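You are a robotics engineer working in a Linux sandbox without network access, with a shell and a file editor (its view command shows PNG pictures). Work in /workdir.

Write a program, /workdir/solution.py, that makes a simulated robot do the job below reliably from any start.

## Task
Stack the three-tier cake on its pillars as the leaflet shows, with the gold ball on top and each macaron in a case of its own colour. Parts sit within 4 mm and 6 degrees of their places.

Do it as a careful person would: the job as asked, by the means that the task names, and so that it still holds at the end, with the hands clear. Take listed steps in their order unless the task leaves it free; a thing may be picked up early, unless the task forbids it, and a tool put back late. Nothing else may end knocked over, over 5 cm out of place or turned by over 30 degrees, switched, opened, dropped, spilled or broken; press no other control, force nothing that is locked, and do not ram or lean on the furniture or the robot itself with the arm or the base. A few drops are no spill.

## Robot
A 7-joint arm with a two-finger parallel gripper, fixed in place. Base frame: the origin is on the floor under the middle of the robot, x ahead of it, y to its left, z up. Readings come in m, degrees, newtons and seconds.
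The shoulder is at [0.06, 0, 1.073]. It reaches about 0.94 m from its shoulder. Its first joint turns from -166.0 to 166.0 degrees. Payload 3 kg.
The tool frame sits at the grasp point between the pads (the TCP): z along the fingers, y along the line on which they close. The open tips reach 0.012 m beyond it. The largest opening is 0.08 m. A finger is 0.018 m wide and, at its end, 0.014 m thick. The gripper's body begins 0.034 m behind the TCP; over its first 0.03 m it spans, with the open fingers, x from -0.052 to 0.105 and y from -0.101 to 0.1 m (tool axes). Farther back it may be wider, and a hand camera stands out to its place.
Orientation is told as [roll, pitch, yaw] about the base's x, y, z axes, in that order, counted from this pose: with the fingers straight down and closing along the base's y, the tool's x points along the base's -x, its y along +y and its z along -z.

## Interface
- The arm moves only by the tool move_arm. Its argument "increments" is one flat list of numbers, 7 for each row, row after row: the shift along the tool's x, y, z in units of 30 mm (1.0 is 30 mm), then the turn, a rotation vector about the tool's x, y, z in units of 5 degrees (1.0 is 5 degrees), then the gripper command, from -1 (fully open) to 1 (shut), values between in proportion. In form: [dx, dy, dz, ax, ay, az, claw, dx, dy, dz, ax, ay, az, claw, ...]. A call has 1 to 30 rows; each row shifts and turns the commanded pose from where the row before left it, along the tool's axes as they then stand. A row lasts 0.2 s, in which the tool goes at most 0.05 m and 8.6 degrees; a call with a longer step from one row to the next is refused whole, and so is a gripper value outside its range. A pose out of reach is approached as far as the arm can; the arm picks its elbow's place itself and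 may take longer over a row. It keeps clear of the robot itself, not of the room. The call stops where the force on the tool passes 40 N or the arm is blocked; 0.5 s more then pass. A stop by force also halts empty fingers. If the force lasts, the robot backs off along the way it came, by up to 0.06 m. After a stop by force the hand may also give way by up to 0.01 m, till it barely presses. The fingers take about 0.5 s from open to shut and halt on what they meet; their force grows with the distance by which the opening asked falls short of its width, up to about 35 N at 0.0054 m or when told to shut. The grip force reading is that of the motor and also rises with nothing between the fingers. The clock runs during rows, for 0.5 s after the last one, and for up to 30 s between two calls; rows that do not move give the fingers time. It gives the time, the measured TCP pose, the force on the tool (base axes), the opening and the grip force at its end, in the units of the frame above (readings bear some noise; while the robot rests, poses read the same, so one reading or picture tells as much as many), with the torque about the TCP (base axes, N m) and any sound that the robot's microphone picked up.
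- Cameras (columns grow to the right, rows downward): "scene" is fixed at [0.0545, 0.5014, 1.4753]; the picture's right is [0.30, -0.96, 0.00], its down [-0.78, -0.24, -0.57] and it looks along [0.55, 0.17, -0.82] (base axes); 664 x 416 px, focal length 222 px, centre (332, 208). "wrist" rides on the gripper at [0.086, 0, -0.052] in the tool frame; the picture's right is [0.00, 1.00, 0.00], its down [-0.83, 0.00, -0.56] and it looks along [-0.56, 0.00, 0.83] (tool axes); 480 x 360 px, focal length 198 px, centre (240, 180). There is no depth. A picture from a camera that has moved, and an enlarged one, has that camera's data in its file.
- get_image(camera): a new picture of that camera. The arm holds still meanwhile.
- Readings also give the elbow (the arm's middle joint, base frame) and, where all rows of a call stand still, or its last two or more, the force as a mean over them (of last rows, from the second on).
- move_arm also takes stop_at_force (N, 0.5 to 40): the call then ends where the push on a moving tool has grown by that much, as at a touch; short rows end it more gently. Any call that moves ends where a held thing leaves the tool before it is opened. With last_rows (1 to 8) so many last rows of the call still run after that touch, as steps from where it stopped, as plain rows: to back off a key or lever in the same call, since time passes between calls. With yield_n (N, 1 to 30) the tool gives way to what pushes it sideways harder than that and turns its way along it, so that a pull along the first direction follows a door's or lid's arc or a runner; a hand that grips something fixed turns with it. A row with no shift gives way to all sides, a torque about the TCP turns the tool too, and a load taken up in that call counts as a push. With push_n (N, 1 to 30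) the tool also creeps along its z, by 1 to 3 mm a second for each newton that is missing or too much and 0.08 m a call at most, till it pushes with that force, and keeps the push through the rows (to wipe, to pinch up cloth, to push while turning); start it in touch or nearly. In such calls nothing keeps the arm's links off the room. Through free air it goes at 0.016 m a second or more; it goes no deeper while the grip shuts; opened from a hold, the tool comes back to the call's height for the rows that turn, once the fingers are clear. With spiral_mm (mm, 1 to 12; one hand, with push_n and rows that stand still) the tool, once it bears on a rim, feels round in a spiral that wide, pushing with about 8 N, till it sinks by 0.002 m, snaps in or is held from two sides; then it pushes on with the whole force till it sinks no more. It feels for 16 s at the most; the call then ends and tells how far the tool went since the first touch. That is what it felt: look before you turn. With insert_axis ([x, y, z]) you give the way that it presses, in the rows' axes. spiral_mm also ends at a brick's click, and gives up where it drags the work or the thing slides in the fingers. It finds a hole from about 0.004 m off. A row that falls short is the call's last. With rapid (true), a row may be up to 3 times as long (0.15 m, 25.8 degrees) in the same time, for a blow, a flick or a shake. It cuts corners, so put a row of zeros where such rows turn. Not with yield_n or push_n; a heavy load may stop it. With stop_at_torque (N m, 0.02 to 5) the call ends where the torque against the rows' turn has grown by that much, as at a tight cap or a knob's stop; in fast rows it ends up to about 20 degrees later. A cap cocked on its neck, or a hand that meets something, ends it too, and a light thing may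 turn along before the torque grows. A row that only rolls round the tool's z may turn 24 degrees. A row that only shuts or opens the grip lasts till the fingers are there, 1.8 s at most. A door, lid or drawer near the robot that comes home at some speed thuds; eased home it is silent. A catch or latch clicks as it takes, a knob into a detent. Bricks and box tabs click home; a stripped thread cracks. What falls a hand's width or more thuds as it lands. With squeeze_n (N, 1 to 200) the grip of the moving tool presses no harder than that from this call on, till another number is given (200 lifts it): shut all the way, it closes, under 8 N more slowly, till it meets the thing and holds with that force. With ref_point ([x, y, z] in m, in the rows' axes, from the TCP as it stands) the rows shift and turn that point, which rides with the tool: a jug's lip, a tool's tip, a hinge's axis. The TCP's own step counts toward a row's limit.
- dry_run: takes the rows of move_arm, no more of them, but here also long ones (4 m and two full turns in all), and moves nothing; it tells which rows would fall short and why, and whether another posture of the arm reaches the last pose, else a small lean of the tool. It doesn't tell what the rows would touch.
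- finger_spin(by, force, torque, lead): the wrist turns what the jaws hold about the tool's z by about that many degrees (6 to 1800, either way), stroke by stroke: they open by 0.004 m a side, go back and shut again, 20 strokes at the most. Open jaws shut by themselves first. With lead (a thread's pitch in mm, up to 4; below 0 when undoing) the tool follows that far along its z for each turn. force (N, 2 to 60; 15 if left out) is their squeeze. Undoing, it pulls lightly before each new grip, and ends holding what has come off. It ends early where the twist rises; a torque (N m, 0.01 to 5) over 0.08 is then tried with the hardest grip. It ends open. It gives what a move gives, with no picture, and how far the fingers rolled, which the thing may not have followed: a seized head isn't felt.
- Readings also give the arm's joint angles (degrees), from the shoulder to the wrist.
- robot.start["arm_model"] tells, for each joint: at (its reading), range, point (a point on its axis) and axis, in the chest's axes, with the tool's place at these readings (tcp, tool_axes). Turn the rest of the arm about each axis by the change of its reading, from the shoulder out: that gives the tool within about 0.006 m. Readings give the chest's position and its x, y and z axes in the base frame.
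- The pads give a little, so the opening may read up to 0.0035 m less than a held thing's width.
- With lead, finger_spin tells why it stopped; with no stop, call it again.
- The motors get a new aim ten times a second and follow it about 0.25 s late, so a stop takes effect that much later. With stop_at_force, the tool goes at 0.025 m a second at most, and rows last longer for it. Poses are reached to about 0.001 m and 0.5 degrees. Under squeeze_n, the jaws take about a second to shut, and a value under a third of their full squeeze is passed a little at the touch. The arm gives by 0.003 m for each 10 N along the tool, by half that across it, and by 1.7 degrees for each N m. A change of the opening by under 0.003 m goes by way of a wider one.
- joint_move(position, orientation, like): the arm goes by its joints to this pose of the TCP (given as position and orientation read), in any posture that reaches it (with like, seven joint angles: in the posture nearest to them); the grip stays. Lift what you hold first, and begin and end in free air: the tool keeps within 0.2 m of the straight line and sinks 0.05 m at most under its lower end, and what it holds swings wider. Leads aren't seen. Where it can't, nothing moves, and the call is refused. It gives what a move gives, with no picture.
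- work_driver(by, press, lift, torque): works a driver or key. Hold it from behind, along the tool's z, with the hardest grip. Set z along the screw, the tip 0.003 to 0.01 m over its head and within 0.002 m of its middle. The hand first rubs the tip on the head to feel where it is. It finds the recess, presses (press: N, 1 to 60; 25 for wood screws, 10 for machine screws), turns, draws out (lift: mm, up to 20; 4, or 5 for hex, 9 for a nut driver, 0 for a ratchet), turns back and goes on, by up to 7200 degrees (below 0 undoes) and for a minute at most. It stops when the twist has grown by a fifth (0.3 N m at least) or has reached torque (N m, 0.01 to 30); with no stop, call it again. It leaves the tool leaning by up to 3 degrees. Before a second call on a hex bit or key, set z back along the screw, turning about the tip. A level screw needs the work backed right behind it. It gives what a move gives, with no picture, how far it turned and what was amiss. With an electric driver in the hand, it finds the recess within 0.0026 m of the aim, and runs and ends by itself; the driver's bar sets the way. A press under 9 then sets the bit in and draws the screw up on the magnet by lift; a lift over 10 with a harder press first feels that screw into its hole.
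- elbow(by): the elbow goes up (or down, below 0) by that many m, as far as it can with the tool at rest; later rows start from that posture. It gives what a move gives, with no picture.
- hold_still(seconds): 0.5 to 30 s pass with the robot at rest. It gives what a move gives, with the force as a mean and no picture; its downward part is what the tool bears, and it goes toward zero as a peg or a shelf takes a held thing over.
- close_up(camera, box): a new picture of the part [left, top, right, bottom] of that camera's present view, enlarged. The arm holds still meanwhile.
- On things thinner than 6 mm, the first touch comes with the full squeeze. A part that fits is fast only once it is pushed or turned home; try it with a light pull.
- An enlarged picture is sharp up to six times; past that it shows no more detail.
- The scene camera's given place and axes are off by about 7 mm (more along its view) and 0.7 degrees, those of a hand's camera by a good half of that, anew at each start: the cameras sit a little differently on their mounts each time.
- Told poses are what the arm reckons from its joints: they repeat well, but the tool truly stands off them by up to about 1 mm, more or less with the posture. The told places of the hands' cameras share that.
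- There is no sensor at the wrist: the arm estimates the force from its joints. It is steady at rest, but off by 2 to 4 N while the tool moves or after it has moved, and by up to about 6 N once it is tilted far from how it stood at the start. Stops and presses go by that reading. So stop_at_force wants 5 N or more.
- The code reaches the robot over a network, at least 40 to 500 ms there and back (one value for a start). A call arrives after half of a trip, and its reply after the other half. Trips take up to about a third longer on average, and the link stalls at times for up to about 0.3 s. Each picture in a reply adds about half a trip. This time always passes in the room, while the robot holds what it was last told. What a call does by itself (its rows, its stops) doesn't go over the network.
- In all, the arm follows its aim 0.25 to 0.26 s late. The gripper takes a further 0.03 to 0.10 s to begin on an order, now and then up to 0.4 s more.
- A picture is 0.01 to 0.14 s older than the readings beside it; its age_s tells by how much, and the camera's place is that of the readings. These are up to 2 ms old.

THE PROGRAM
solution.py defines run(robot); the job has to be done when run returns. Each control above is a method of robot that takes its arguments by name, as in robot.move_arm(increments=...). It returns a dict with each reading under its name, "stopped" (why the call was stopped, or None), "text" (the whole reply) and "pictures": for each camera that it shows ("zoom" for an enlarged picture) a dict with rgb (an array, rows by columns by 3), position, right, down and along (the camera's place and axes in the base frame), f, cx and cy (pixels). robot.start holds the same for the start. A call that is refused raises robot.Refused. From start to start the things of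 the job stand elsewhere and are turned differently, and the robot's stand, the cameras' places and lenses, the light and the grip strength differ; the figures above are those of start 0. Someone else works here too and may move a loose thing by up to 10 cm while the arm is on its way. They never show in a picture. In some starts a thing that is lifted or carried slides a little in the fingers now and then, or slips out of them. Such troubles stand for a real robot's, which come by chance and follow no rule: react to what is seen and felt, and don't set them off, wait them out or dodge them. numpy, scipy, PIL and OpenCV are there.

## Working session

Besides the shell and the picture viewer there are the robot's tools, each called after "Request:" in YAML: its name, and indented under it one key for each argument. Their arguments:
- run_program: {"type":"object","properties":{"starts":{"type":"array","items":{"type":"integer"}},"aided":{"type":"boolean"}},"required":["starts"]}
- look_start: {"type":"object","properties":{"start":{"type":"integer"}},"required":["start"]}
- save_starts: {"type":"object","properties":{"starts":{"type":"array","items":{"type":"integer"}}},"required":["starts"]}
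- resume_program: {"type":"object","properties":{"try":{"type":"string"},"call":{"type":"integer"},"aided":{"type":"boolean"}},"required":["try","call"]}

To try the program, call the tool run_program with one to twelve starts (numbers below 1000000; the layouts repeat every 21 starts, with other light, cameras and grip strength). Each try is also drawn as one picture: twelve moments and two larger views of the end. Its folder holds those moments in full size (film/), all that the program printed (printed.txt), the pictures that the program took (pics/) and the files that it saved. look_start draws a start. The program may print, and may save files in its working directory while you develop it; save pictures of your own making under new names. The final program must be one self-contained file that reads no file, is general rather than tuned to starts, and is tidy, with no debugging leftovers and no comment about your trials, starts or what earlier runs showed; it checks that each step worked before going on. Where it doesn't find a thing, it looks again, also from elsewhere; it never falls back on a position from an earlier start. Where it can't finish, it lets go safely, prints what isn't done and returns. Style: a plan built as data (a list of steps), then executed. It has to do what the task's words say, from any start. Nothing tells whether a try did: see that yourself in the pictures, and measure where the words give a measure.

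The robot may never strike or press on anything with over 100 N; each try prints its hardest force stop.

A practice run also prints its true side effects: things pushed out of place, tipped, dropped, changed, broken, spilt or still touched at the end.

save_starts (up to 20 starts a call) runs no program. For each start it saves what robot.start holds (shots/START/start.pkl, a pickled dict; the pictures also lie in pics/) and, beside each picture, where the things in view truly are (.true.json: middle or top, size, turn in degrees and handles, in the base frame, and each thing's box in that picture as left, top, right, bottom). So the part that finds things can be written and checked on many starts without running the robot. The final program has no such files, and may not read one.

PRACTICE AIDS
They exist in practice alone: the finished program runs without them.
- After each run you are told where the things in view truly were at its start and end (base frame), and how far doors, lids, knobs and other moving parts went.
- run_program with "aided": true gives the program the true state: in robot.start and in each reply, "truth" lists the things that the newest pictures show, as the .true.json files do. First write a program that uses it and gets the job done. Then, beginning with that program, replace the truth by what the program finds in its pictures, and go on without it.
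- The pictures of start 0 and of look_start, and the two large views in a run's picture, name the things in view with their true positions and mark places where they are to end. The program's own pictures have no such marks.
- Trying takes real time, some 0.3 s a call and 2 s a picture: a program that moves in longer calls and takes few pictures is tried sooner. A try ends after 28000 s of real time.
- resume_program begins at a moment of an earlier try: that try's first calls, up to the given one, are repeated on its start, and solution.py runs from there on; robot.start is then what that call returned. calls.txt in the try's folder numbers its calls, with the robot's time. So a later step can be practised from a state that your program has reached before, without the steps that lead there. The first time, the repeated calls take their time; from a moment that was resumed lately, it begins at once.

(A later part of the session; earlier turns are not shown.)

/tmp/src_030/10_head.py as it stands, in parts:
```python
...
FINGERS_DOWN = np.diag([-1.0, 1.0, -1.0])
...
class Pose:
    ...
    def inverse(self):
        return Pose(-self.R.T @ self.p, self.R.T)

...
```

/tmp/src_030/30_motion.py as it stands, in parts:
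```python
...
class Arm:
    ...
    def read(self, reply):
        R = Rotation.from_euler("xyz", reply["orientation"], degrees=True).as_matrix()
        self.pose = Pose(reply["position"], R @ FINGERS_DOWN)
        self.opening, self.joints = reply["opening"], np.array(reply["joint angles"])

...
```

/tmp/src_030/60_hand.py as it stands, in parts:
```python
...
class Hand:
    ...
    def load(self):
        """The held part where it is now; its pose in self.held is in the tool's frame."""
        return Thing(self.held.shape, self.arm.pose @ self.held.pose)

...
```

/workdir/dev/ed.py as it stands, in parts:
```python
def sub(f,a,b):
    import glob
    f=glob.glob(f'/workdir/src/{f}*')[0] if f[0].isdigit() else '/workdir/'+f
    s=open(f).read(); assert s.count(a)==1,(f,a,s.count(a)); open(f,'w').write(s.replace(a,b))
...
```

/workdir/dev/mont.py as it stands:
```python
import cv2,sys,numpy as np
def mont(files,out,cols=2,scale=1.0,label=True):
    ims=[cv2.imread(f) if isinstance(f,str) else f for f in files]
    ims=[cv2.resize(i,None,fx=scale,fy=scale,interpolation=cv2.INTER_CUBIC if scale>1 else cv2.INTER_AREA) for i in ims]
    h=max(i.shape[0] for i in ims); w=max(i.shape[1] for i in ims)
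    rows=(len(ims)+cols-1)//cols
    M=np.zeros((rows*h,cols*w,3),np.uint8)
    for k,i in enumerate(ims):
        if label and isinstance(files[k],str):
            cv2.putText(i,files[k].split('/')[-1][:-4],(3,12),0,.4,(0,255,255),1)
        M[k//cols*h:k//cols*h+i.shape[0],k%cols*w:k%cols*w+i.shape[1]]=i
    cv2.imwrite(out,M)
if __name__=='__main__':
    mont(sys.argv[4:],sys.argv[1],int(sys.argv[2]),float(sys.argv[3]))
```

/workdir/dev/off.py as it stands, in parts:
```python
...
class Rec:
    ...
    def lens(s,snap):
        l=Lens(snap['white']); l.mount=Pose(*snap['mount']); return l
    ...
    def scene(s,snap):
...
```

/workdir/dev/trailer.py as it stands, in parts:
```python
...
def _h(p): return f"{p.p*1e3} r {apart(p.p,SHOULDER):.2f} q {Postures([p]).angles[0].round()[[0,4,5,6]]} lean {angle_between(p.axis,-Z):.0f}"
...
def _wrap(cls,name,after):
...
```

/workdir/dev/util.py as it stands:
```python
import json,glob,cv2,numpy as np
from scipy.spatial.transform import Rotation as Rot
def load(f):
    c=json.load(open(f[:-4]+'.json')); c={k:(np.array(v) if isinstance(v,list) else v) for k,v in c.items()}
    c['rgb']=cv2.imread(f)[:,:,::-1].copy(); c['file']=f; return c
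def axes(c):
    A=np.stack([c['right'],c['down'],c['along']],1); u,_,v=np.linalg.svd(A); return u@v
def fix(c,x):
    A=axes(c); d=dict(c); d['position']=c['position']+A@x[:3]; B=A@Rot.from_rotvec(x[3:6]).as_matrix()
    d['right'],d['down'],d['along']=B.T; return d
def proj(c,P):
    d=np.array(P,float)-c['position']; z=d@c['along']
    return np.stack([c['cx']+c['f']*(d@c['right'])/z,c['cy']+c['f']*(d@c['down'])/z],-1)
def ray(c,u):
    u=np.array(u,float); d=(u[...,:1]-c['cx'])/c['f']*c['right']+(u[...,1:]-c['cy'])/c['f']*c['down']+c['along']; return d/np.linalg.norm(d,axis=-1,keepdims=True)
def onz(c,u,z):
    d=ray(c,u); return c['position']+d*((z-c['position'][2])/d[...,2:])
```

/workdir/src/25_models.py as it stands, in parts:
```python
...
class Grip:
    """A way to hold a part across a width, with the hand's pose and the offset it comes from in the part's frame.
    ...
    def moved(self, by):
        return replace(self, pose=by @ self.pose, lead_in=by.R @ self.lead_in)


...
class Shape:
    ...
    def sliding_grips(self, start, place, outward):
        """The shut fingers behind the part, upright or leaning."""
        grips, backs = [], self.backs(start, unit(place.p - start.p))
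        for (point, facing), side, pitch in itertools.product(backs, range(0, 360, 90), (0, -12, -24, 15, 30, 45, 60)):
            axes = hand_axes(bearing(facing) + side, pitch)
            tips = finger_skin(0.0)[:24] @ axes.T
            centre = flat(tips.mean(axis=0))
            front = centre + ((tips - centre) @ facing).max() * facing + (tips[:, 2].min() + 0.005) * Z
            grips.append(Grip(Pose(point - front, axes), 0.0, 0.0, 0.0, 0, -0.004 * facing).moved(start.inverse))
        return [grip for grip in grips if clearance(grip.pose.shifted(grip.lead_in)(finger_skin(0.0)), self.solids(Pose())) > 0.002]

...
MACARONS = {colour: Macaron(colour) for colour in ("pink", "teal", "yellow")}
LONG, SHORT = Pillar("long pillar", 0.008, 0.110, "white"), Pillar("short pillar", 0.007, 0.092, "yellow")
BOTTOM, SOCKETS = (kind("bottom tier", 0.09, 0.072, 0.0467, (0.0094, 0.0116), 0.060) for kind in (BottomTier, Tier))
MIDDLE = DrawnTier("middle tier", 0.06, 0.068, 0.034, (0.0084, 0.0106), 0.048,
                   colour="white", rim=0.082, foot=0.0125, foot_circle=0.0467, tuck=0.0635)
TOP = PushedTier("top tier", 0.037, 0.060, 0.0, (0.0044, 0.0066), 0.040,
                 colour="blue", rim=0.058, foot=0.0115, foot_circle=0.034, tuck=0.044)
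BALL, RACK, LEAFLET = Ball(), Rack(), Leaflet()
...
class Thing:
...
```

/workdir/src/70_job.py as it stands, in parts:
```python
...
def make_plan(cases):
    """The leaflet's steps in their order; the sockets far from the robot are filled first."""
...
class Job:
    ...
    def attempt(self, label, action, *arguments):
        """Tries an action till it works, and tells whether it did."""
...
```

```bash
cd /workdir; cat src/50_scene.py src/30_motion.py
```

```text
# ------------------------------------------------------------------------------------------- scene

class Scene:
    """What stands where. The first of the built and of the racked things carries the others."""
    SAFE_INLAND = 0.16

    def __init__(self, start):
        self.counter = USUAL_COUNTER_HEIGHT
        self.scene_camera = Drum(Pose(start["pictures"]["scene"]["position"]), 0.05, -0.02, 0.3)
        self.fixtures, self.built, self.racked, self.loose = [], [], [], []
        self.front = self.side = None
        self.covered, self.cases = [], []

    @property
    def cake(self):
        return self.built[0].pose

    def tier(self, shape):
        return next(thing for thing in self.built if thing.shape is shape)

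    def solids(self, *without):
        return self.fixtures + solids_of(thing for thing in self.built + self.racked + self.loose if thing not in without)

    def above_counter(self, points):
        """Distances from the counter, which ends a little before its front edge once that is known."""
        height = points[..., 2] - self.counter
        return signed_distance(np.array([height, -self.front.inverse(points)[..., 1] - 0.004])) if self.front else height

    def inland(self, points):
        """How far points lie within the counter's edges."""
        return np.minimum(self.front.inverse(points)[..., 1], self.side.inverse(points)[..., 1])

    def free_spots(self, thing, keep_off=()):
        """Some places on the counter, well apart, where a part can be left; the near, roomy and well reached first."""
        chart = Map(self.cake.p, 0.6, 0.01)
        spots, inside = chart.points, self.inland(chart.points)
        room = clearance(spots[:, :, None] + 0.01 * Z, self.solids(thing) + self.covered + list(keep_off), 0.2) - thing.shape.size
        way, reach = (np.linalg.norm(flat(spots - point), axis=2) for point in (thing.middle, SHOULDER))
        scores = 2 - 0.4 * way - np.abs(reach - 0.55) + 4 * np.minimum(room, 0.07) + 2 * np.minimum(inside, 0.11)
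        return [spot for spot, _ in chart.peaks([scores * (room > 0.012) * (inside > 0.06) * (inside < 0.4)], 0.0, 0.07, 5)]

    def can_slide(self, tier, spots, solids):
        """Whether a tier has a straight and free way over the counter to each spot."""
        lanes = np.linspace(tier.pose.p, spots, 20, axis=1)[:, :, None] + 0.01 * Z
        room = clearance(lanes, solids + self.covered, 0.15) - tier.shape.rim
        return room.min(axis=1) > np.minimum(0.012, room[:, 0] - 0.001)

    def districts(self):
        """Points spread over the part of the counter that is within reach."""
        points = [self.front([self.front.inverse(self.cake.p)[0] + along, inward, 0.0]) for along in span(0.9, 0.3) for inward in (0.15, 0.42)]
        return [point for point in points if apart(point, SHOULDER) < 0.85 and self.inland(point) > 0]

    def parts(self, shape):
        return [thing for thing in self.racked + self.loose if thing.shape is shape]

    def missing(self, shape):
        """Whether fewer parts of a shape are known than the job has."""
        return sum(thing.shape is shape for thing in self.built + self.racked + self.loose) < shape.count

    def used_up(self, shape):
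        return sum(thing.shape is shape for thing in self.built) >= shape.count

    def forget(self, thing):
        for group in (self.built, self.racked, self.loose):
            if thing in group:
                group.remove(thing)

    @staticmethod
    def carry(group, pose):
        change = pose @ group[0].pose.inverse
        for thing in group:
            thing.pose = change @ thing.pose

    def note_edges(self, views):
        """The counter's edge toward the robot, its end on the left of the cake, and where it is covered."""
        cake, solids = self.cake.p, self.solids()
        self.front = find_brink(views, solids, cake, azimuth(cake) - 90 + span(45, 15), (-0.5, 0.5))
        self.side = self.front and find_brink(views, solids, self.front(self.front.inverse(cake) * X), [self.front.yaw - 90], (-0.25, -0.01))
        if not self.side:
            raise Trouble("the counter's edges aren't clear in the pictures")
        dark = np.unique(np.round(np.vstack([spot_slate(view, self.counter) for view in views]) / 0.02), axis=0) * 0.02
        self.covered = [Drum(Pose(p), 0.02, -0.02, 0.02) for p in dark if self.inland(p) > 0.02]

    def note_rack(self, view):
        solids = self.fixtures + solids_of(self.built)
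        for guess in spot_rack(view, self.counter):
            if view.shows(view.project(RACK.solids(guess)[0].corners)).all() and apart(guess.p, self.cake.p) > BOTTOM.BOARD + 0.03:
                pose, support = measure_rack(view, guess, solids)
                if support > 0.5 and self.racked:
                    self.carry(self.racked, pose)
                elif support > 0.5:
                    self.racked = [Thing(RACK, pose)] + [Thing(shape, pose @ place) for shape, place in RACK.stock()]

    def sightings(self, view):
        """The parts on the counter that a view shows."""
        solids = self.fixtures + solids_of(self.built + self.racked)

        def free(point):
            return apart(point, SHOULDER) < 0.98 and self.inland(point) > 0 and not hidden(point[None], view.pose.p, solids, 0.005)[0]

        def spots(colour, height, radius):
            return [flat(p) + self.counter * Z for p in spot_discs(view, colour, self.counter + height, radius, self.cake) if free(p)]

        found = [(MIDDLE, *measure_loose(MIDDLE, [view], pose, solids), 0.33)
                 for pose in spot_sockets(MIDDLE, view, chart_below(view, self.counter + MIDDLE.height)) if free(pose(MIDDLE.middle))]
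        found += [(TOP, *measure_loose(TOP, [view], upright(p), solids, 0.015), 0.45) for p in spots("blue", 0.05, 0.03)]
        for colour, shape in MACARONS.items():
            found += [(shape, *measure_loose(shape, [view], upright(p), solids), 0.33) for p in spots(colour, 0.018, 0.013)]
        found += [(BALL, *measure_ball([view], p + BALL.RADIUS * Z, solids), 0.7) for p in spots("gold", BALL.RADIUS, 0.011)]
        return [Thing(shape, pose) for shape, pose, support, least in sorted(found, key=lambda entry: entry[3] - entry[2])
                if support > least and view.shows(view.project(pose(shape.skin))).mean() > 0.85]

    def support(self, thing, view):
        """How well a view bears a thing out; middling where it doesn't show the thing's place plainly."""
        points, solids = thing.pose(thing.shape.skin), self.solids(thing)
        in_plain_view = (angle_between(view.pose.p - thing.middle, Z) < 40 and view.shows(view.project(points)).all()
                         and hidden(points, view.pose.p, solids).mean() < 0.3)
        return Gauge(thing.shape, [view], solids).fit(thing.pose, (2, 2, 2, 2, 2, 2))[1] if in_plain_view else 0.5

    def rests(self, thing, slack=0.002):
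        """Whether a part touches something without being sunk into it, unless that may be a hole."""
        gap, sinking = (min(clearance(points, self.solids(thing)), points[:, 2].min() - self.counter)
                        for points in map(thing.pose, (thing.shape.skin, thing.shape.flesh)))
        return gap < 5 * slack and (sinking > -slack or thing.may_stand_in_hole)

    def admit(self, thing, pose, views):
        """Gives a part a measured pose, raised out of the counter, if it rests there and shows its colour."""
        shape, rough = thing.shape, thing.pose
        thing.pose = pose.shifted(max(self.counter + shape.resting(shape.middle)[2] - pose(shape.middle)[2], 0.0) * Z)
        if isinstance(shape, Tier) or (self.rests(thing) and Gauge(shape, views, self.solids(thing)).tint(pose) > 0.35):
            return True
        thing.pose = rough
        return False

    def note(self, view):
        """Brings the loose things and the rack up to date with a view; where two would overlap, the surer or larger counts."""
        self.note_rack(view)
        supports = {thing: self.support(thing, view) for thing in self.loose}
        doubtful = self.sightings(view) + [thing for thing in self.loose if 0.4 <= supports[thing] < 0.8]
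        self.loose = [thing for thing in self.loose if supports[thing] >= 0.8]
        for thing in sorted(doubtful, key=lambda thing: not isinstance(thing.shape, Tier)):
            vacant = clearance(thing.middle[None], solids_of(self.racked[:1] + self.loose)) > 0.003
            if vacant and (thing in supports or self.admit(thing, thing.pose, [view])):
                self.loose.append(thing)
        self.loose = [thing for thing in self.loose if not self.used_up(thing.shape)]

    def nests(self, shape):
        """Poses in the holes and hollows into which a part may have dropped."""
        if isinstance(shape, Macaron):
            return [self.cake @ spin(yaw) @ Pose(self.cases[0][1]) for yaw in range(0, 360, 30)]
        holes = [rack.pose @ place for rack in self.racked[:1] for _, place in RACK.stock()]
        holes += [tier.pose @ floor for tier in self.built if isinstance(tier.shape, Tier) for floor in tier.shape.socket_floors]
        return [] if isinstance(shape, Tier) else holes

    def strays(self, shape, views, point):
        """Where a lost part may lie near a point, the likeliest first; the board's gold is first masked, as it drowns the rest."""
        parts = [thing for thing in self.built if not isinstance(thing.shape, Tier)] + self.racked[1:] + self.loose
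        known = [thing.pose(thing.shape.skin) for thing in parts] + [block.corners for block in self.fixtures]
        known += [self.cake(place + circle(BOTTOM.CASE_RADIUS)) for colour, place in self.cases if MACARONS[colour] is shape]
        solids, board = self.solids(), self.cake(circle(BOTTOM.BOARD, BOTTOM.BOARD_TOP))

        def vacant(pose):
            middle = pose(shape.middle)
            return apart(middle, point) < 0.36 and self.inland(middle) > -0.005 and clearance(middle[None], solids_of(parts)) > 0.004

        def tinted(pose):
            return np.mean([view.sample(shape.colour, view.project(pose(shape.middle + circle(shape.width / 4)))) for view in views]) > 0.3

        guesses = [pose for masks in (known + [board], known) for pose in spot_strays(shape, views, point, masks, solids)]
        found = [measure_stray(shape, views, guess, solids) for guess in guesses + self.nests(shape) if vacant(guess)]
        things = []
        for pose, support in sorted(found, key=lambda entry: -entry[1]):
            thing = Thing(shape, pose)
            new = clearance(thing.middle[None], solids_of(things)) > 0
            if support > 0.55 and new and vacant(pose) and tinted(pose) and self.rests(thing, 0.004):
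                things.append(thing)
        return things[:4]

# -------------------------------------------------------------------------------------- kinematics

def azimuth(point):
    return float(bearing(point - SHOULDER))


def angles_round(axis, a, b):
    """The turns about axes from directions a to directions b, which are square to them."""
    return np.degrees(np.arctan2(np.sum(axis * np.cross(a, b), axis=-1), np.sum(a * b, axis=-1)))


def spun(a, axis, angles):
    """Directions turned about axes that are square to them."""
    cos, sin, _ = heading(angles).T[..., None]
    return cos * a + sin * np.cross(axis, a)


class Postures:
    """The arm's joint angles and links for tool poses, to rank them before the robot is asked.

    The elbow is straight over the line from shoulder to wrist, or swivelled round it; the angles hold for the former.
    The robot's stand and the camera's pole on it are in the wrist's way, and the pole bounds the first joint.
    """
    UPPER_ARM, FOREARM, WRIST_OFFSET, HAND, LINK_RADIUS = 0.3266, 0.3928, 0.088, 0.21, 0.06
    SHOULDER_BEND, WRIST_BEND = 14.6, 12.1
    FOREARM_BALLS = ((0.37, 0.0), (0.3, 0.0), (0.22, 0.0), (0.15, 0.05), (0.075, 0.06), (0.0, 0.075), (0.0, 0.0))
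    LOW, HIGH = np.array([[-158, -93, -158, 39, -158, -27, -205], [141, 93, 158, 168, 158, 173, 115]])
    STAND, POLE = Block(Pose(), (-0.22, -0.13, 0.0), (0.16, 0.23, 0.745)), Drum(Pose((-0.2, 0.2, 0.0)), 0.057, 0.0, 1.4)

    def __init__(self, poses, swivel=0.0):
        R = np.array([pose.R for pose in poses])
        fingers = R[:, :, 2]
        wrist = flange = np.array([pose.p for pose in poses]) - self.HAND * fingers - SHOULDER
        for _ in range(4):
            reach, out = np.clip(np.linalg.norm(wrist, axis=1), 0.1, 0.719), unit(wrist)
            at_shoulder, at_wrist = (np.degrees(np.arccos((reach ** 2 + a ** 2 - b ** 2) / (2 * reach * a)))
                                     for a, b in itertools.permutations((self.UPPER_ARM, self.FOREARM)))
            side = spun(unit(np.cross(Z, out)), out, swivel)
            along = spun(out, side, at_wrist + self.WRIST_BEND)
            hinge = unit(np.cross(along, fingers))
            hinge[np.sum(hinge * side, axis=1) < -0.85] *= -1
            wrist = flange - self.WRIST_OFFSET * np.cross(fingers, hinge)
        lift = np.degrees(np.arccos(out[:, 2])) - at_shoulder - self.SHOULDER_BEND
        self.angles = np.column_stack([
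            bearing(out), lift, 0 * lift, at_shoulder + at_wrist + self.SHOULDER_BEND + self.WRIST_BEND, angles_round(along, side, hinge),
            angles_round(hinge, along, fingers), wrap(angles_round(fingers, hinge, R[:, :, 1]) + 45.0) - 45.0])
        self.links = SHOULDER + np.stack([wrist - back * along + aside * hinge for back, aside in self.FOREARM_BALLS] + [flange], axis=1)

    @property
    def bent(self):
        """Whether the elbow stays clear of full stretch, where it could flip over, as well as at the first pose."""
        return self.angles[:, 3].min() >= min(self.LOW[3], self.angles[0, 3])

    @property
    def strain(self):
        """Grows as a posture nears a joint's limit, full stretch, the stand or the wrist's singular line; infinite past a limit."""
        q, gaps = self.angles, np.array([clearance(self.links, [self.STAND], 0.12), clearance(self.links[:, -2:], [self.POLE], 0.12)])
        room = np.column_stack([np.minimum(q - self.LOW, self.HIGH - q) / 25, (gaps.T - self.LINK_RADIUS - 0.008) / [0.025, 0.05]])
        return (np.square(np.maximum(1 - room, 0)).sum(axis=1) + 4 * np.square(np.maximum(1 - np.abs(q[:, 5]) / 25, 0))
                + np.square(q[:, 4] / 110) + np.where(room.min(axis=1) < 0, np.inf, 0.0))


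def winding(pose):
    """The hand's yaw, counted on past a half turn as the wrist's range has it."""
    q = Postures([pose]).angles[0]
    by_joints = q[0] - q[4] - q[6]
    return by_joints + wrap(bearing(-swing(pose.axis, -Z) @ pose.R[:, 0]) - by_joints)


def line(start, goal, step=0.02):
    """Poses on a straight way on which the wrist doesn't wind past its limits and a load stays level."""
    yaw = winding(goal) - winding(start)
    unwound = Pose(goal.p, turn(Z, -yaw) @ goal.R)
    distance, angle = start.gap(unwound)
    count = max(1, int(np.ceil(max(distance / step, max(angle, abs(yaw)) / 10))))
    poses = [start.toward(unwound, k / count) for k in range(1, count + 1)]
    return [pose.turned(turn(Z, yaw * k / count), pose.p) for k, pose in enumerate(poses, 1)]


# --------------------------------------------------------------------------------------------- arm

class Arm:
    """Moves the tool along lists of poses and keeps track of the pose last commanded."""

    def __init__(self, robot):
        self.robot = robot
        self.claw = max(-1.0, 1 - 2 * robot.start["opening"] / FULL_OPENING)
        self.held_width = 0.0
        self.read(robot.start)
        self.home, self.aim, self.readings = self.pose, self.pose, 1

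    def read(self, reply):
        R = Rotation.from_euler("xyz", reply["orientation"], degrees=True).as_matrix()
        self.pose = Pose(reply["position"], R @ FINGERS_DOWN)
        self.opening, self.joints = reply["opening"], np.array(reply["joint angles"])

    def rows(self, path):
        return [float(v) for a, b in zip([self.aim] + path, path)
                for v in (*(a.R.T @ (b.p - a.p) / 0.03), *(turn_vector(a.R.T @ b.R) / 5), self.claw)]

    def can_follow(self, path):
        picks = np.unique(np.linspace(0, len(path) - 1, 30).round().astype(int))
        try:
            return "would fall short" not in self.robot.dry_run(increments=self.rows([path[k] for k in picks]))
        except self.robot.Refused:
            return False

    def paced(self, path, speed):
        """One pose for each row, starting and ending gently."""
        knots = [self.aim] + path
        efforts = [max(d / (0.2 * speed), a / min(8.0, 50 * speed), 1e-9)
                   for d, a in (p.gap(q) for p, q in zip(knots, path))]
        marks = np.concatenate([[0.0], np.cumsum(efforts)])
        count = int(np.ceil(marks[-1])) + (2 if marks[-1] > 1 else 0)
        pace = np.minimum(np.minimum(np.arange(1, count + 1), np.arange(count, 0, -1)), 2.5) if count > 3 else np.ones(count)
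        places = np.interp(np.cumsum(pace) / pace.sum() * marks[-1], marks, np.arange(len(knots)))
        legs = np.minimum(places.astype(int), len(path) - 1)
        return [knots[leg].toward(knots[leg + 1], place - leg) for leg, place in zip(legs, places)]

    def follow(self, path, speed=0.18, rest=0, **options):
        """Runs through the poses; gives the reason where the robot stopped early."""
        poses = self.paced(path, speed)
        poses += [poses[-1]] * rest
        for first in range(0, len(poses), 30):
            chunk = poses[first:first + 30]
            reply = self.robot.move_arm(increments=self.rows(chunk), **options)
            self.read(reply)
            self.aim, self.readings = (self.pose, 1) if reply["stopped"] else (chunk[-1], self.readings)
            if self.held_width and (self.opening < 0.4 * self.held_width or "left the tool" in str(reply["stopped"])):
                raise Slipped("it slipped from the fingers")
            if reply["stopped"]:
                return reply["stopped"]
        self.readings = min(self.readings + 1, 4)
        self.aim = self.aim.toward(self.pose, 1.0 if self.aim.gap(self.pose)[0] > 0.004 else 1 / self.readings)
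        return None

    def move(self, path, speed=0.18, rest=0):
        stopped = self.follow(path, speed, rest)
        if stopped:
            raise Trouble(f"the arm was stopped: {stopped}")

    def touch(self, goal, force, speed=0.025):
        """Goes straight toward a pose and tells whether the tool met something first."""
        return self.follow([goal], speed, stop_at_force=force) is not None

    def feel_to(self, goal, speed=0.025):
        """Goes gently to a pose that should be free."""
        self.touch(goal, 7.0, speed)
        if self.pose.gap(goal)[0] > 0.003:
            raise Trouble("the fingers met something on the way")

    @property
    def askew(self):
        """Whether the elbow has swivelled or the wrist has flipped on the way."""
        return abs(self.joints[2]) > 20 or self.joints[3] < 28 or abs(self.joints[4] - Postures([self.aim]).angles[0, 4]) > 70

    def pose_at(self, joints):
        pose, model, chest = self.home, self.robot.start["arm_model"], self.robot.start["chest position"]
        for point, axis, change in list(zip(model["point"], model["axis"], joints - model["at"]))[::-1]:
            pose = pose.turned(turn(axis, change), np.add(chest, point))
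        return pose

    def go_by_joints(self, goal, like):
        """Tells whether the robot went to the pose."""
        orientation = Rotation.from_matrix(goal.R @ FINGERS_DOWN).as_euler("xyz", degrees=True)
        try:
            self.read(self.robot.joint_move(position=goal.p.tolist(), orientation=orientation.tolist(), like=like.tolist()))
        except self.robot.Refused:
            return False
        self.aim, self.readings = self.pose, 1
        return True

    def raise_elbow(self):
        with suppress(self.robot.Refused):
            self.read(self.robot.elbow(by=0.3))

    def set_opening(self, width, **options):
        self.claw = float(np.clip(1 - 2 * width / FULL_OPENING, -1, 1))
        self.read(self.robot.move_arm(increments=self.rows([self.aim]), **options))

    def squeeze(self, force):
        """Shuts the fingers with at most that force and gives it time to build up."""
        self.set_opening(0.0, squeeze_n=force)
        self.read(self.robot.move_arm(increments=self.rows([self.aim] * 4)))
```

```bash
cd /workdir; cat dev/off.py; grep -n "" runs/030_start84/log.txt | sed -n '60,110p' | cut -c1-220
```

```text
import sys,glob,json,time,pickle; sys.path.insert(0,'/workdir/dev')
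for f in sorted(glob.glob('/workdir/src/[1-8]*.py')): exec(compile(open(f).read(),f,'exec'))
import util
from mont import mont
np.set_printoptions(precision=4,suppress=True,linewidth=170)
def truth0(s): return json.load(open(f'/workdir/shots/{s}/pics/000_scene.true.json'))['things']
def canvas(view,scale=1): return cv2.resize(np.uint8(view.rgb[:,:,::-1]),None,fx=scale,fy=scale,interpolation=cv2.INTER_CUBIC)
def overlay(view,shape,pose,scale=1,col=(0,255,0),im=None,solids=()):
    if im is None: im=canvas(view,scale)
    for e in Gauge(shape,[view],solids).edges(pose):
        for u in view.project(pose(e.points)): cv2.circle(im,tuple(np.int32(((u+.5)*scale-.5)*8)),5,col,-1,cv2.LINE_AA,3)
    return im
def survey_views(s):
    cal=pickle.load(open('/workdir/dev/cals.pkl','rb'))[s]
    lens=Lens(cal[2]); lens.mount=Pose(cal[0],cal[1])
    fs=sorted(glob.glob(f'/workdir/runs/009_start{s}/pics/*.png'))
    V=[View(util.load(f),lens,.08) for f in fs[1:]]
    return V,upright(cal[3],cal[4])

SHAPES={s.name:s for s in [*MACARONS.values(),LONG,SHORT,BOTTOM,MIDDLE,TOP,BALL,RACK]}
class Rec:
    def __init__(s,d):
        s.d=d; r=pickle.load(open(d+'/rec.pkl','rb')); s.items=r['items']; s.truth=r['truth']; s.start=r.get('start')
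        s.files=[f for f in sorted(glob.glob(d+'/pics/*.png'),key=lambda f:int(f.split('/')[-1].split('_')[0])) if not f.split('/')[-1].startswith('000')]
    def lens(s,snap):
        l=Lens(snap['white']); l.mount=Pose(*snap['mount']); return l
    def view(s,n,snap,opening=None): return View(util.load(s.files[n]),s.lens(snap),snap['opening'] if opening is None else opening)
    def un(s,x,snap):
        if isinstance(x,list): return [s.un(y,snap) for y in x]
        if isinstance(x,tuple):
            if x[0]=='view': return s.view(x[1],snap,x[2])
            if x[0]=='pose': return Pose(*x[1])
            if x[0]=='thing': return Thing(SHAPES[x[1]],Pose(*x[2]))
            if x[0]=='shape': return SHAPES[x[1]]
        return x
    def scene(s,snap):
        sc=Scene.__new__(Scene); sc.counter=snap['counter']; sc.fixtures=[]; sc.covered=[]
        for k,d in snap['fixtures']:
            f=globals()[k].__new__(globals()[k]); f.__dict__.update(d)
            if k=='Block': f.corners=Pose(f.centre,f.axes)(box_skin(*zip(-f.half,f.half),1.0)); sc.fixtures.append(f)
        sc.scene_camera=Drum(Pose([0,3,3]),.05,0,.1); sc.cases=snap.get('cases') or next((i['result'] for i in s.items if i['name']=='survey' and 'result' in i),[])
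        for g in ('built','racked','loose'): setattr(sc,g,[Thing(SHAPES[n],Pose(*p)) for n,p in snap[g]])
        sc.front,sc.side=(snap.get(k) and Pose(*snap[k]) for k in ('front','side'))
        return sc
    def true(s,n,shape,near):
        T=[t for t in s.truth[n] if t['name']==shape.name.replace('gold ','chocolate ')]
        return min(T,key=lambda t:np.linalg.norm(np.array(t['centre'])-near)) if T else None
def sheet(ims,cols,out='/tmp/m.png',scale=1):
    ims=[cv2.resize(i,None,fx=scale,fy=scale,interpolation=cv2.INTER_AREA) for i in ims]
    while len(ims)%cols: ims.append(ims[0]*0)
    cv2.imwrite(out,np.vstack([np.hstack(ims[i:i+cols]) for i in range(0,len(ims),cols)]))
np.set_printoptions(precision=0,suppress=True)
class RB:
    def __init__(s,st): s.start=st
def mk(R,sn,s):
    job=Job(RB(pickle.load(open(f'shots/{s}/start.pkl','rb')))); job.scene=job.hand.scene=R.scene(sn)
    job.arm.aim=Pose(*sn['aim']); job.arm.pose=Pose(*sn['pose']); job.arm.opening=sn['opening']
    if sn['held']: job.hand.held=Thing(SHAPES[sn['held'][0][0]],Pose(*sn['held'][0][1]))
    job.hand.lens=R.lens(sn)
    return job
60:[252 p63] swing False [  29.   34.   29.  109.    4.   42. -100.] -> [  29.   34.   29.  109.    4.   42. -100.] z 0.86
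61:[254 p64] inspect 0.96 off seat [-0.1 -1.   0.2] no truth (0.2)
62:[254 p64] == long pillar 1 into the bottom tier 0
63:[258 p66] remeasure long pillar True [0.97, 0.96] no truth (0.1)
64:[258 p66] choose_grips 6 [561.3 397.3 840.9] r 0.64 q [  38.   -1.   40. -106.] lean 0 (0.1)
65:[262 p67] remeasure long pillar True [0.98, 0.98] no truth (0.1)
66:[269 p68] measure_held [0.97, 0.81] open 15.3 g23.7 in hand [ 0.3  1.  39.9] axis [-0.2  0.5] no truth (0.1)
67:[272 p69] measure_held [0.94, 0.67] open 15.3 g24.2 in hand [-0.2  0.3 39.7] axis [0.4 0.6] no truth (0.2)
68:[273 p70] track 0.86 moved [-0.4  0.  -0.9] -0.0 (0.1)
69:[278 p70] lower True off [0.3 0.3 1.1] hand [324.1 485.1 847.3] r 0.55 q [  61.   -1.   33. -103.] lean 0 (0.0)
70:[288 p72] inspect 0.98 off seat [-0.3  0.3 -0.3] no truth (0.2)
71:[288 p72] == long pillar 2 into the bottom tier 0
72:[292 p74] remeasure long pillar True [0.97, 0.95] no truth (0.1)
73:[292 p74] choose_grips 6 [590.8 362.  841.1] r 0.64 q [  34.   -0.   40. -110.] lean 0 (0.1)
74:[296 p75] remeasure long pillar True [0.97, 0.98] no truth (0.1)
75:[303 p76] measure_held [0.9, 0.91] open 15.3 g23.1 in hand [-0.1  1.  38.6] axis [-0.1 -0.1] no truth (0.1)
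76:[306 p77] measure_held [0.97, 0.67] open 15.3 g23.1 in hand [-0.3  0.3 39.3] axis [0.3 0.2] no truth (0.1)
77:[307 p78] track 0.9 moved [-0.   0.4 -0.4] -0.0 (0.2)
78:[312 p78] lower True off [0.5 0.9 0.6] hand [277.8 438.7 846.8] r 0.49 q [  64.   -1.   26. -116.] lean 0 (0.0)
79:[321 p80] inspect 0.98 off seat [ 0.4  0.4 -0.2] no truth (0.2)
80:[321 p80] == long pillar 3 into the bottom tier 0
81:[325 p82] remeasure long pillar True [0.97, 0.96] no truth (0.1)
82:[325 p82] choose_grips 6 [620.  326.7 840.7] r 0.65 q [  30.   -0.   41. -114.] lean 0 (0.1)
83:[329 p83] remeasure long pillar True [0.98, 0.97] no truth (0.1)
84:[336 p84] measure_held [0.99, 0.95] open 15.3 g23.4 in hand [-0.5  0.7 37.5] axis [0.2 0.4] no truth (0.2)
85:[338 p84]    stopped: stopped in row 7: the held thing left the tool; the commanded pose is now the measured one [-2.7, 3.5, 3.0]
86:[338 p84]     ['heard: thud']
87:[338 p84] travel TROUBLE Slipped it slipped from the fingers
88:[338 p84] TROUBLE Slipped it slipped from the fingers 
89:[341 p84] == long pillar 3 into the bottom tier 1
90:[351 p87] strays long pillar near [212.5 300.2   0. ] [array([211.9, 438.6,   9.4]), array([178.8, 397.9,  61.7])] truth []
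91:[357 p89] examine long pillar True 1.0 at [211.4 438.3   8.4] no truth (1.5)
92:[361 p91] remeasure long pillar True [1.0, 1.0] no truth (0.1)
93:[361 p91] choose_grips 0  (0.1)
94:[361 p91] choose_grips 0  (0.1)
95:[361 p91] reach_for TROUBLE Trouble the fingers have no room round it
96:[361 p91] grasp TROUBLE Trouble the fingers have no room round it
97:[361 p91] TROUBLE Trouble the fingers have no room round it 
98:[364 p91] == long pillar 3 into the bottom tier 2
99:[368 p93] remeasure long pillar True [1.0, 1.0] no truth (0.1)
100:[368 p93] choose_grips 0  (0.1)
101:[368 p93] choose_grips 0  (0.2)
102:[368 p93] reach_for TROUBLE Trouble the fingers have no room round it
103:[368 p93] grasp TROUBLE Trouble the fingers have no room round it
104:[368 p93] TROUBLE Trouble the fingers have no room round it 
105:[371 p93] == long pillar 3 into the bottom tier 3
106:[375 p95] remeasure long pillar True [1.0, 1.0] no truth (0.1)
107:[375 p95] choose_grips 0  (0.1)
108:[375 p95] choose_grips 0  (0.2)
109:[375 p95] reach_for TROUBLE Trouble the fingers have no room round it
110:[375 p95] grasp TROUBLE Trouble the fingers have no room round it
```

```bash
cd /workdir; cat dev/ed.py; python3 - <<'E'
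exec(open('/workdir/dev/ed.py').read())
sub('25','''        for (point, facing), side, pitch in itertools.product(backs, range(0, 360, 90), (0, -12, -24, 15, 30, 45, 60)):''','''        for (point, facing), side, pitch in itertools.product(backs, range(0, 360, 45), (0, -12, -24, 15, 30, 45, 60, 72)):''')
sub('25','''grips.append(Grip(Pose(point - front, axes), 0.0, 0.0, 0.0, 0, -0.004 * facing).moved(start.inverse))''','''grips.append(Grip(Pose(point - front, axes), 0.0, 0.0, 0.0, 0, -0.004 * facing, side % 90 / 15).moved(start.inverse))''')
E
export OMP_NUM_THREADS=1; time timeout 550 python3 dev/t_shove.py 12 17 36 39 40 50 52 56 64 75 77
```

```text
def sub(f,a,b):
    import glob
    f=glob.glob(f'/workdir/src/{f}*')[0] if f[0].isdigit() else '/workdir/'+f
    s=open(f).read(); assert s.count(a)==1,(f,a,s.count(a)); open(f,'w').write(s.replace(a,b))
def between(f,a,b,new):
    "replace from the start of a up to (not including) b"
    import glob
    f=glob.glob(f'/workdir/src/{f}*')[0] if f[0].isdigit() else '/workdir/'+f
    s=open(f).read(); assert s.count(a)==1,(f,a,s.count(a)); i=s.index(a); j=s.index(b,i+1) if b else len(s)
    open(f,'w').write(s[:i]+new+s[j:])
BAD 17 long pillar at [230. 517.] dir 58 by leaflet: TROUBLE the fingers have no room round it [6s]
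BAD 12 long pillar at [-198.  398.] dir 26 by leaflet: TROUBLE the fingers have no room round it [10s]
BAD 39 gold ball at [106. 403.] dir -81 by leaflet: shove  [-20.  -2.   0.] lean 30 TROUBLE the fingers have no room round it [9s]
BAD 40 long pillar at [149. 458.] dir 66 by leaflet: shove end [33. 23.  0.] lean 12 shove end [23. 33.  0.] lean 12 TROUBLE the fingers have no room round it [33s]
BAD 50 long pillar at [-252.  360.] dir 68 by leaflet: shove side [-20.  -2.   0.] lean 12 TROUBLE the fingers have no room round it [7s]
BAD 52 long pillar at [-298.  219.] dir 58 by middle tier: TROUBLE the fingers have no room round it [7s]
BAD 56 short pillar at [-279.  398.] dir 1 by leaflet: shove end [ 63. -29.   0.] lean 24 shove end [20. -2.  0.] lean 12 shove end [20. -2.  0.] lean 12 TROUBLE the fingers have no room round it [31s]
BAD 64 gold ball at [ 66. 332.] dir -68 by bottom tier: shove  [-14.  14.   0.] lean 24 shove  [-23.  33.   0.] lean 24 TROUBLE the fingers have no room round it [23s]
ok  75 long pillar at [319. 370.] dir 9 by rack: shove end [-68.  18.   0.] lean 15 shove end [-70.  -6.   0.] lean 12 grip relay grip [17s]
BAD 77 long pillar at [227. 247.] dir 1 by rack: TROUBLE the fingers have no room round it [10s]
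BAD 36 short pillar at [  8. 356.] dir 9 by bottom tier: shove end [-68.  18.   0.] lean 15 shove end [12. 16.  0.] lean 15 shove end [16. 11.  0.] lean 15 shove end [19.  5.  0.] lean 15 shove end [20.  2.  0.] lean 15 shove end [70. -6.  0.] lean 15 TROUBLE there is no way to grip it [178s]
real	3m6.653s
user	4m32.549s
sys	1m2.110s
```

```bash
cd /workdir; python3 - <<'E'
exec(open('/workdir/dev/ed.py').read())
sub('25','''range(0, 360, 45), (0, -12, -24, 15, 30, 45, 60, 72)):''','''range(0, 360, 90), (0, -12, -24, 15, 30, 45, 60)):''')
sub('25','''-0.004 * facing, side % 90 / 15).moved''','''-0.004 * facing).moved''')
E
cat > dev/mk_resume.py <<'E'
import sys,pickle,base64,numpy as np
d,n=sys.argv[1],int(sys.argv[2])
r=pickle.load(open(d+'/rec.pkl','rb'))
sn=[i['before'] for i in r['items'] if i['before']['n']>=n][0]
st={k:r['start'][k] for k in ('arm_model','position','orientation','chest position')}
def plain(x):
    if isinstance(x,np.ndarray): return x.tolist()
    if isinstance(x,np.generic): return x.item()
    if isinstance(x,dict): return {k:plain(v) for k,v in x.items()}
    if isinstance(x,(list,tuple)): return [plain(v) for v in x]
    return x
print(f'''
_SN={plain(sn)!r}
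_ST={plain(st)!r}
def _run(robot):
    SH={{s.name:s for s in [*MACARONS.values(),LONG,SHORT,BOTTOM,MIDDLE,TOP,BALL,RACK]}}
    robot.start=dict(robot.start); robot.start['arm_model']=_ST['arm_model']; robot.start['chest position']=_ST['chest position']
    robot.start['pictures']={{c:robot.get_image(camera=c)['pictures'][c] for c in ('scene','wrist')}}
    job=Job(robot); sc=job.scene; sn=_SN
    job.arm.home=Pose(_ST['position'],Rotation.from_euler('xyz',_ST['orientation'],degrees=True).as_matrix()@FINGERS_DOWN)
    sc.counter=sn['counter']; sc.cases=[(c,np.array(p)) for c,p in sn['cases']]
    for k,dd in sn['fixtures']:
        f=globals()[k].__new__(globals()[k]); f.__dict__.update({{a:np.array(b) for a,b in dd.items()}}); sc.fixtures.append(f)
    for g in ('built','racked','loose'): setattr(sc,g,[Thing(SH[n],Pose(*p)) for n,p in sn[g]])
    sc.front,sc.side=Pose(*sn['front']),Pose(*sn['side'])
    job.hand.lens.white=np.array(sn['white']); job.hand.lens.mount=Pose(*sn['mount'])
    plan=make_plan(sc.cases)[len(sc.built)-1:][:{int(sys.argv[3])}]
    while plan and job.attempt(plan[0].label,job.do,plan[0]): plan.pop(0)
    job.attempt('withdrawing',job.withdraw); print('left',len(plan))
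_wrap(Job,'push',lambda s,r,t,v,p,g:f"{{t.shape.name}} to {{s.scene.front.inverse(p(t.shape.middle))*1e3}} got {{s.scene.front.inverse(t.middle)*1e3}} {{_h(p@g.pose)}}")
''')
E
python3 dev/mk_resume.py runs/030_start84 341 1 > /tmp/x_res.py; dev/build.sh dev/trailer.py /tmp/x_res.py; grep -n "class Lens" -A22 src/20_vision.py
```

```text
2474 solution.py
15:class Lens:
16-    """What is known of a camera beyond its told data: how it sits, and the counter's colour in it."""
17-
18-    def __init__(self, white):
19-        self.mount, self.white = Pose(), np.array(white, np.float32)
20-
21-
22-class View:
23-    def __init__(self, picture, lens, opening=None):
24-        left, _, right = np.linalg.svd(np.column_stack([picture[k] for k in ("right", "down", "along")]))
25-        self.told, self.lens, self.opening = Pose(picture["position"], left @ right), lens, opening
26-        self.f, self.centre = picture["f"], np.array([picture["cx"], picture["cy"]]) - 0.5
27-        self.rgb = np.asarray(picture["rgb"], np.float32)
28-        self.size = np.array(self.rgb.shape[1::-1])
29-        self.channels = {}
30-
31-    @property
32-    def pose(self):
33-        return self.told @ self.lens.mount
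34-
35-    @property
36-    def tool(self):
37-        return self.told @ CAMERA.inverse
```

Request:
resume_program:
  try: "030_start84"
  call: 341
  aided: true

```text
start 84: the program ran to its end; ended at 996 s after 223 calls; force stops 0; side effects: none; picture: runs/031_start84/film.png
truly, at the start (base frame, m): middle tier middle [0.128, 0.736, 0.774], turned -84.0 degrees; top tier middle [0.028, 0.561, 0.77], turned -46.0 degrees; long pillar middle [0.562, 0.398, 0.801], turned 130.0 degrees; long pillar middle [0.592, 0.363, 0.801], turned 130.0 degrees; long pillar middle [0.621, 0.327, 0.801], turned 130.0 degrees; long pillar middle [0.65, 0.292, 0.801], turned 130.0 degrees; short pillar middle [0.521, 0.363, 0.792], turned 130.0 degrees; short pillar middle [0.55, 0.328, 0.792], turned 130.0 degrees; short pillar middle [0.58, 0.293, 0.792], turned 130.0 degrees; short pillar middle [0.609, 0.257, 0.792], turned 130.0 degrees; chocolate ball middle [0.614, 0.144, 0.754], turned -108.0 degrees; teal macaron middle [0.689, 0.448, 0.752], turned 0.0 degrees; yellow macaron middle [0.441, 0.227, 0.757], turned -146.0 degrees; pink macaron middle [0.554, -0.008, 0.752], turned -42.0 degrees; teal macaron middle [0.458, 0.058, 0.752], turned -159.0 degrees; yellow macaron middle [0.77, 0.293, 0.752], turned -140.0 degrees
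truly, at the end (base frame, m): middle tier middle [0.128, 0.736, 0.774], turned -84.0 degrees; top tier middle [0.028, 0.561, 0.77], turned -46.0 degrees; long pillar middle [0.325, 0.485, 0.807], turned 154.0 degrees; long pillar middle [0.279, 0.439, 0.807], turned 166.0 degrees; long pillar middle [0.771, 0.484, 0.748], turned 113.0 degrees; long pillar middle [0.652, 0.288, 0.801], turned 129.0 degrees; short pillar middle [0.523, 0.36, 0.792], turned 129.0 degrees; short pillar middle [0.552, 0.325, 0.792], turned 129.0 degrees; short pillar middle [0.581, 0.289, 0.792], turned 129.0 degrees; short pillar middle [0.61, 0.254, 0.792], turned 129.0 degrees; chocolate ball middle [0.615, 0.146, 0.754], turned -108.0 degrees; teal macaron middle [0.407, 0.356, 0.764], turned 0.0 degrees; yellow macaron middle [0.212, 0.409, 0.764], turned -11.0 degrees; pink macaron middle [0.295, 0.325, 0.764], turned 175.0 degrees; teal macaron middle [0.242, 0.521, 0.764], turned -38.0 degrees; yellow macaron middle [0.438, 0.469, 0.764], turned 41.0 degrees
long pillar 3 into the bottom tier: the fingers have no room round it
long pillar 3 into the bottom tier: the fingers have no room round it
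long pillar 3 into the bottom tier: the fingers have no room round it
long pillar 3 into the bottom tier: the fingers have no room round it
long pillar 3 into the bottom tier: the fingers have no room round it
long pillar 3 into the bottom tier: the fingers have no room round it
long pillar 3 into the bottom tier: the fingers have no room round it
long pillar 3 into the bottom tier: the fingers have no room round it
left 1
```

```bash
cd /workdir; cut -c1-230 runs/031_start84/log.txt | head -50
```

```text
[2 p1] == long pillar 3 into the bottom tier 0
[6 p3] remeasure long pillar True [1.0, 1.0] err [-1.4 -0.2  0.8] tilt 91.2/90 (0.1)
[6 p3] choose_grips 0  (0.1)
[6 p3] choose_grips 0  (0.3)
[10 p4] remeasure long pillar True [1.0, 1.0] err [-1.4 -0.2  0.3] tilt 90.0/90 (0.1)
[16 p4] push long pillar to [274.9 468.1   8.6] got [275.1 467.4   8.1] [639.1 418.1 754.7] r 0.71 q [ 36.  -0.  43. -62.] lean 0 (0.2)
[29 p8] strays long pillar near [263.7 469.1   0. ] [array([218. , 445.5,   9.9]), array([189.2, 401. ,  57.3]), array([207. , 425.3,  52. ])] truth [(array([-29.2, 232.8,  66.7]), 0), (array([-29.1, 167.7,  66.7]), 0), (array([21
[35 p10] examine long pillar True 1.0 at [217.5 445.6   8. ] err [-1.1 -0.4  0.3] tilt 89.9/90 (1.5)
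[39 p12] remeasure long pillar True [1.0, 1.0] err [-1.2 -0.1  0.7] tilt 91.1/90 (0.1)
[39 p12] choose_grips 0  (0.1)
[39 p12] choose_grips 0  (0.3)
[43 p13] remeasure long pillar True [1.0, 1.0] err [-1.3 -0.3  0.3] tilt 90.0/90 (0.1)
[49 p13] push long pillar to [280.6 475.4   8.4] got [280.4 474.1   7.5] [648.8 417.4 756.8] r 0.72 q [ 35.  -0.  44. -64.] lean 0 (0.2)
[61 p17] strays long pillar near [269.9 475.    0. ] [array([222.2, 451.5,   9.6]), array([208.5, 426.2,  57.9]), array([202.7, 418.5,  51.6])] truth [(array([-29.2, 232.8,  66.7]), 0), (array([-29.1, 167.7,  66.7]), 0), (array([2
[67 p19] examine long pillar True 1.0 at [221.8 451.7   8. ] err [-1.7 -0.1  0.3] tilt 89.9/90 (1.3)
[71 p21] remeasure long pillar True [1.0, 1.0] err [-1.6  0.2  0.3] tilt 90.9/90 (0.1)
[71 p21] choose_grips 0  (0.1)
[71 p21] choose_grips 0  (0.4)
[75 p22] remeasure long pillar True [1.0, 1.0] err [-1.7 -0.   0.3] tilt 90.0/90 (0.1)
[81 p22] push long pillar to [285.1 481.7   8. ] got [285.2 481.7   8.4] [656.8 417.3 756.2] r 0.73 q [ 35.  -0.  45. -65.] lean 0 (0.2)
[83 p22] swing False [  17.   53.   25.   70.  -24.   53. -169.] -> [  17.   53.   25.   70.  -24.   53. -169.] z 0.89
[94 p26] strays long pillar near [283.7 469.9   0. ] [array([227.9, 459.1,   9.8]), array([208.3, 422.8,  49.5])] truth [(array([-29.2, 232.8,  66.7]), 0), (array([-29.1, 167.7,  66.7]), 0), (array([227.9, 460.8,   7.7]), 90), (ar
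[100 p28] examine long pillar True 1.0 at [227.3 459.3   8. ] err [-1.5 -0.7  0.3] tilt 89.9/90 (1.5)
[104 p30] remeasure long pillar True [1.0, 1.0] err [-1.7 -1.1  0.7] tilt 90.9/90 (0.1)
[104 p30] choose_grips 0  (0.1)
[104 p30] choose_grips 0  (0.3)
[108 p31] remeasure long pillar True [1.0, 1.0] err [-1.9 -0.9  0.3] tilt 90.0/90 (0.1)
[114 p31] push long pillar to [284.8 499.1   8.4] got [285.6 499.    8.2] [668.3 434.1 758.1] r 0.75 q [ 34.  17.  43. -81.] lean 12 (0.2)
[126 p35] strays long pillar near [278.  459.6   0. ] [array([258. , 501.9,   9.1]), array([266.2, 500.9,  49.8]), array([251.6, 474.2,  45.2]), array([238.5, 463.2,  55.4])] truth [(array([-29.2, 232.8,  66.7]), 0), (array([-29.1
[132 p37] examine long pillar True 1.0 at [256.8 501.2   8. ] err [-1.   0.1  0.3] tilt 89.8/90 (1.3)
[136 p39] remeasure long pillar True [1.0, 1.0] err [-1.1 -0.1  0.3] tilt 90.2/90 (0.1)
[136 p39] choose_grips 0  (0.1)
[136 p39] choose_grips 0  (0.3)
[140 p40] remeasure long pillar True [0.99, 0.98] err [-1.2 -0.   0.3] tilt 90.0/90 (0.1)
[146 p40] push long pillar to [314.1 541.2   8. ] got [314.6 541.    7.6] [719.6 440.2 758.1] r 0.79 q [ 29.  29.  54. -95.] lean 24 (0.1)
[158 p44] strays long pillar near [302.3 484.5   0. ] [array([287.2, 549. ,   8.1]), array([275.3, 500.3,  52.7]), array([287.7, 537.2,  42.7]), array([273.6, 516.4,  52.6])] truth [(array([-29.2, 232.8,  66.7]), 0), (array([-29.1
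[164 p46] examine long pillar True 1.0 at [285.9 547.2   8. ] err [-0.9 -0.1  0.3] tilt 89.9/90 (1.3)
[168 p48] remeasure long pillar True [1.0, 1.0] err [-0.9 -0.2  0.6] tilt 89.6/90 (0.1)
[168 p48] choose_grips 0  (0.1)
[168 p48] choose_grips 0  (0.3)
[168 p48] TROUBLE Trouble the fingers have no room round it 
[171 p48] == long pillar 3 into the bottom tier 1
[175 p50] remeasure long pillar True [1.0, 1.0] err [-1.1 -0.3  0.7] tilt 89.6/90 (0.1)
[175 p50] choose_grips 0  (0.1)
[175 p50] choose_grips 0  (0.3)
[175 p50] TROUBLE Trouble the fingers have no room round it 
[178 p50] == long pillar 3 into the bottom tier 2
[182 p52] remeasure long pillar True [1.0, 1.0] err [-1.  -0.   0.7] tilt 89.5/90 (0.1)
[182 p52] choose_grips 0  (0.1)
[182 p52] choose_grips 0  (0.3)
```

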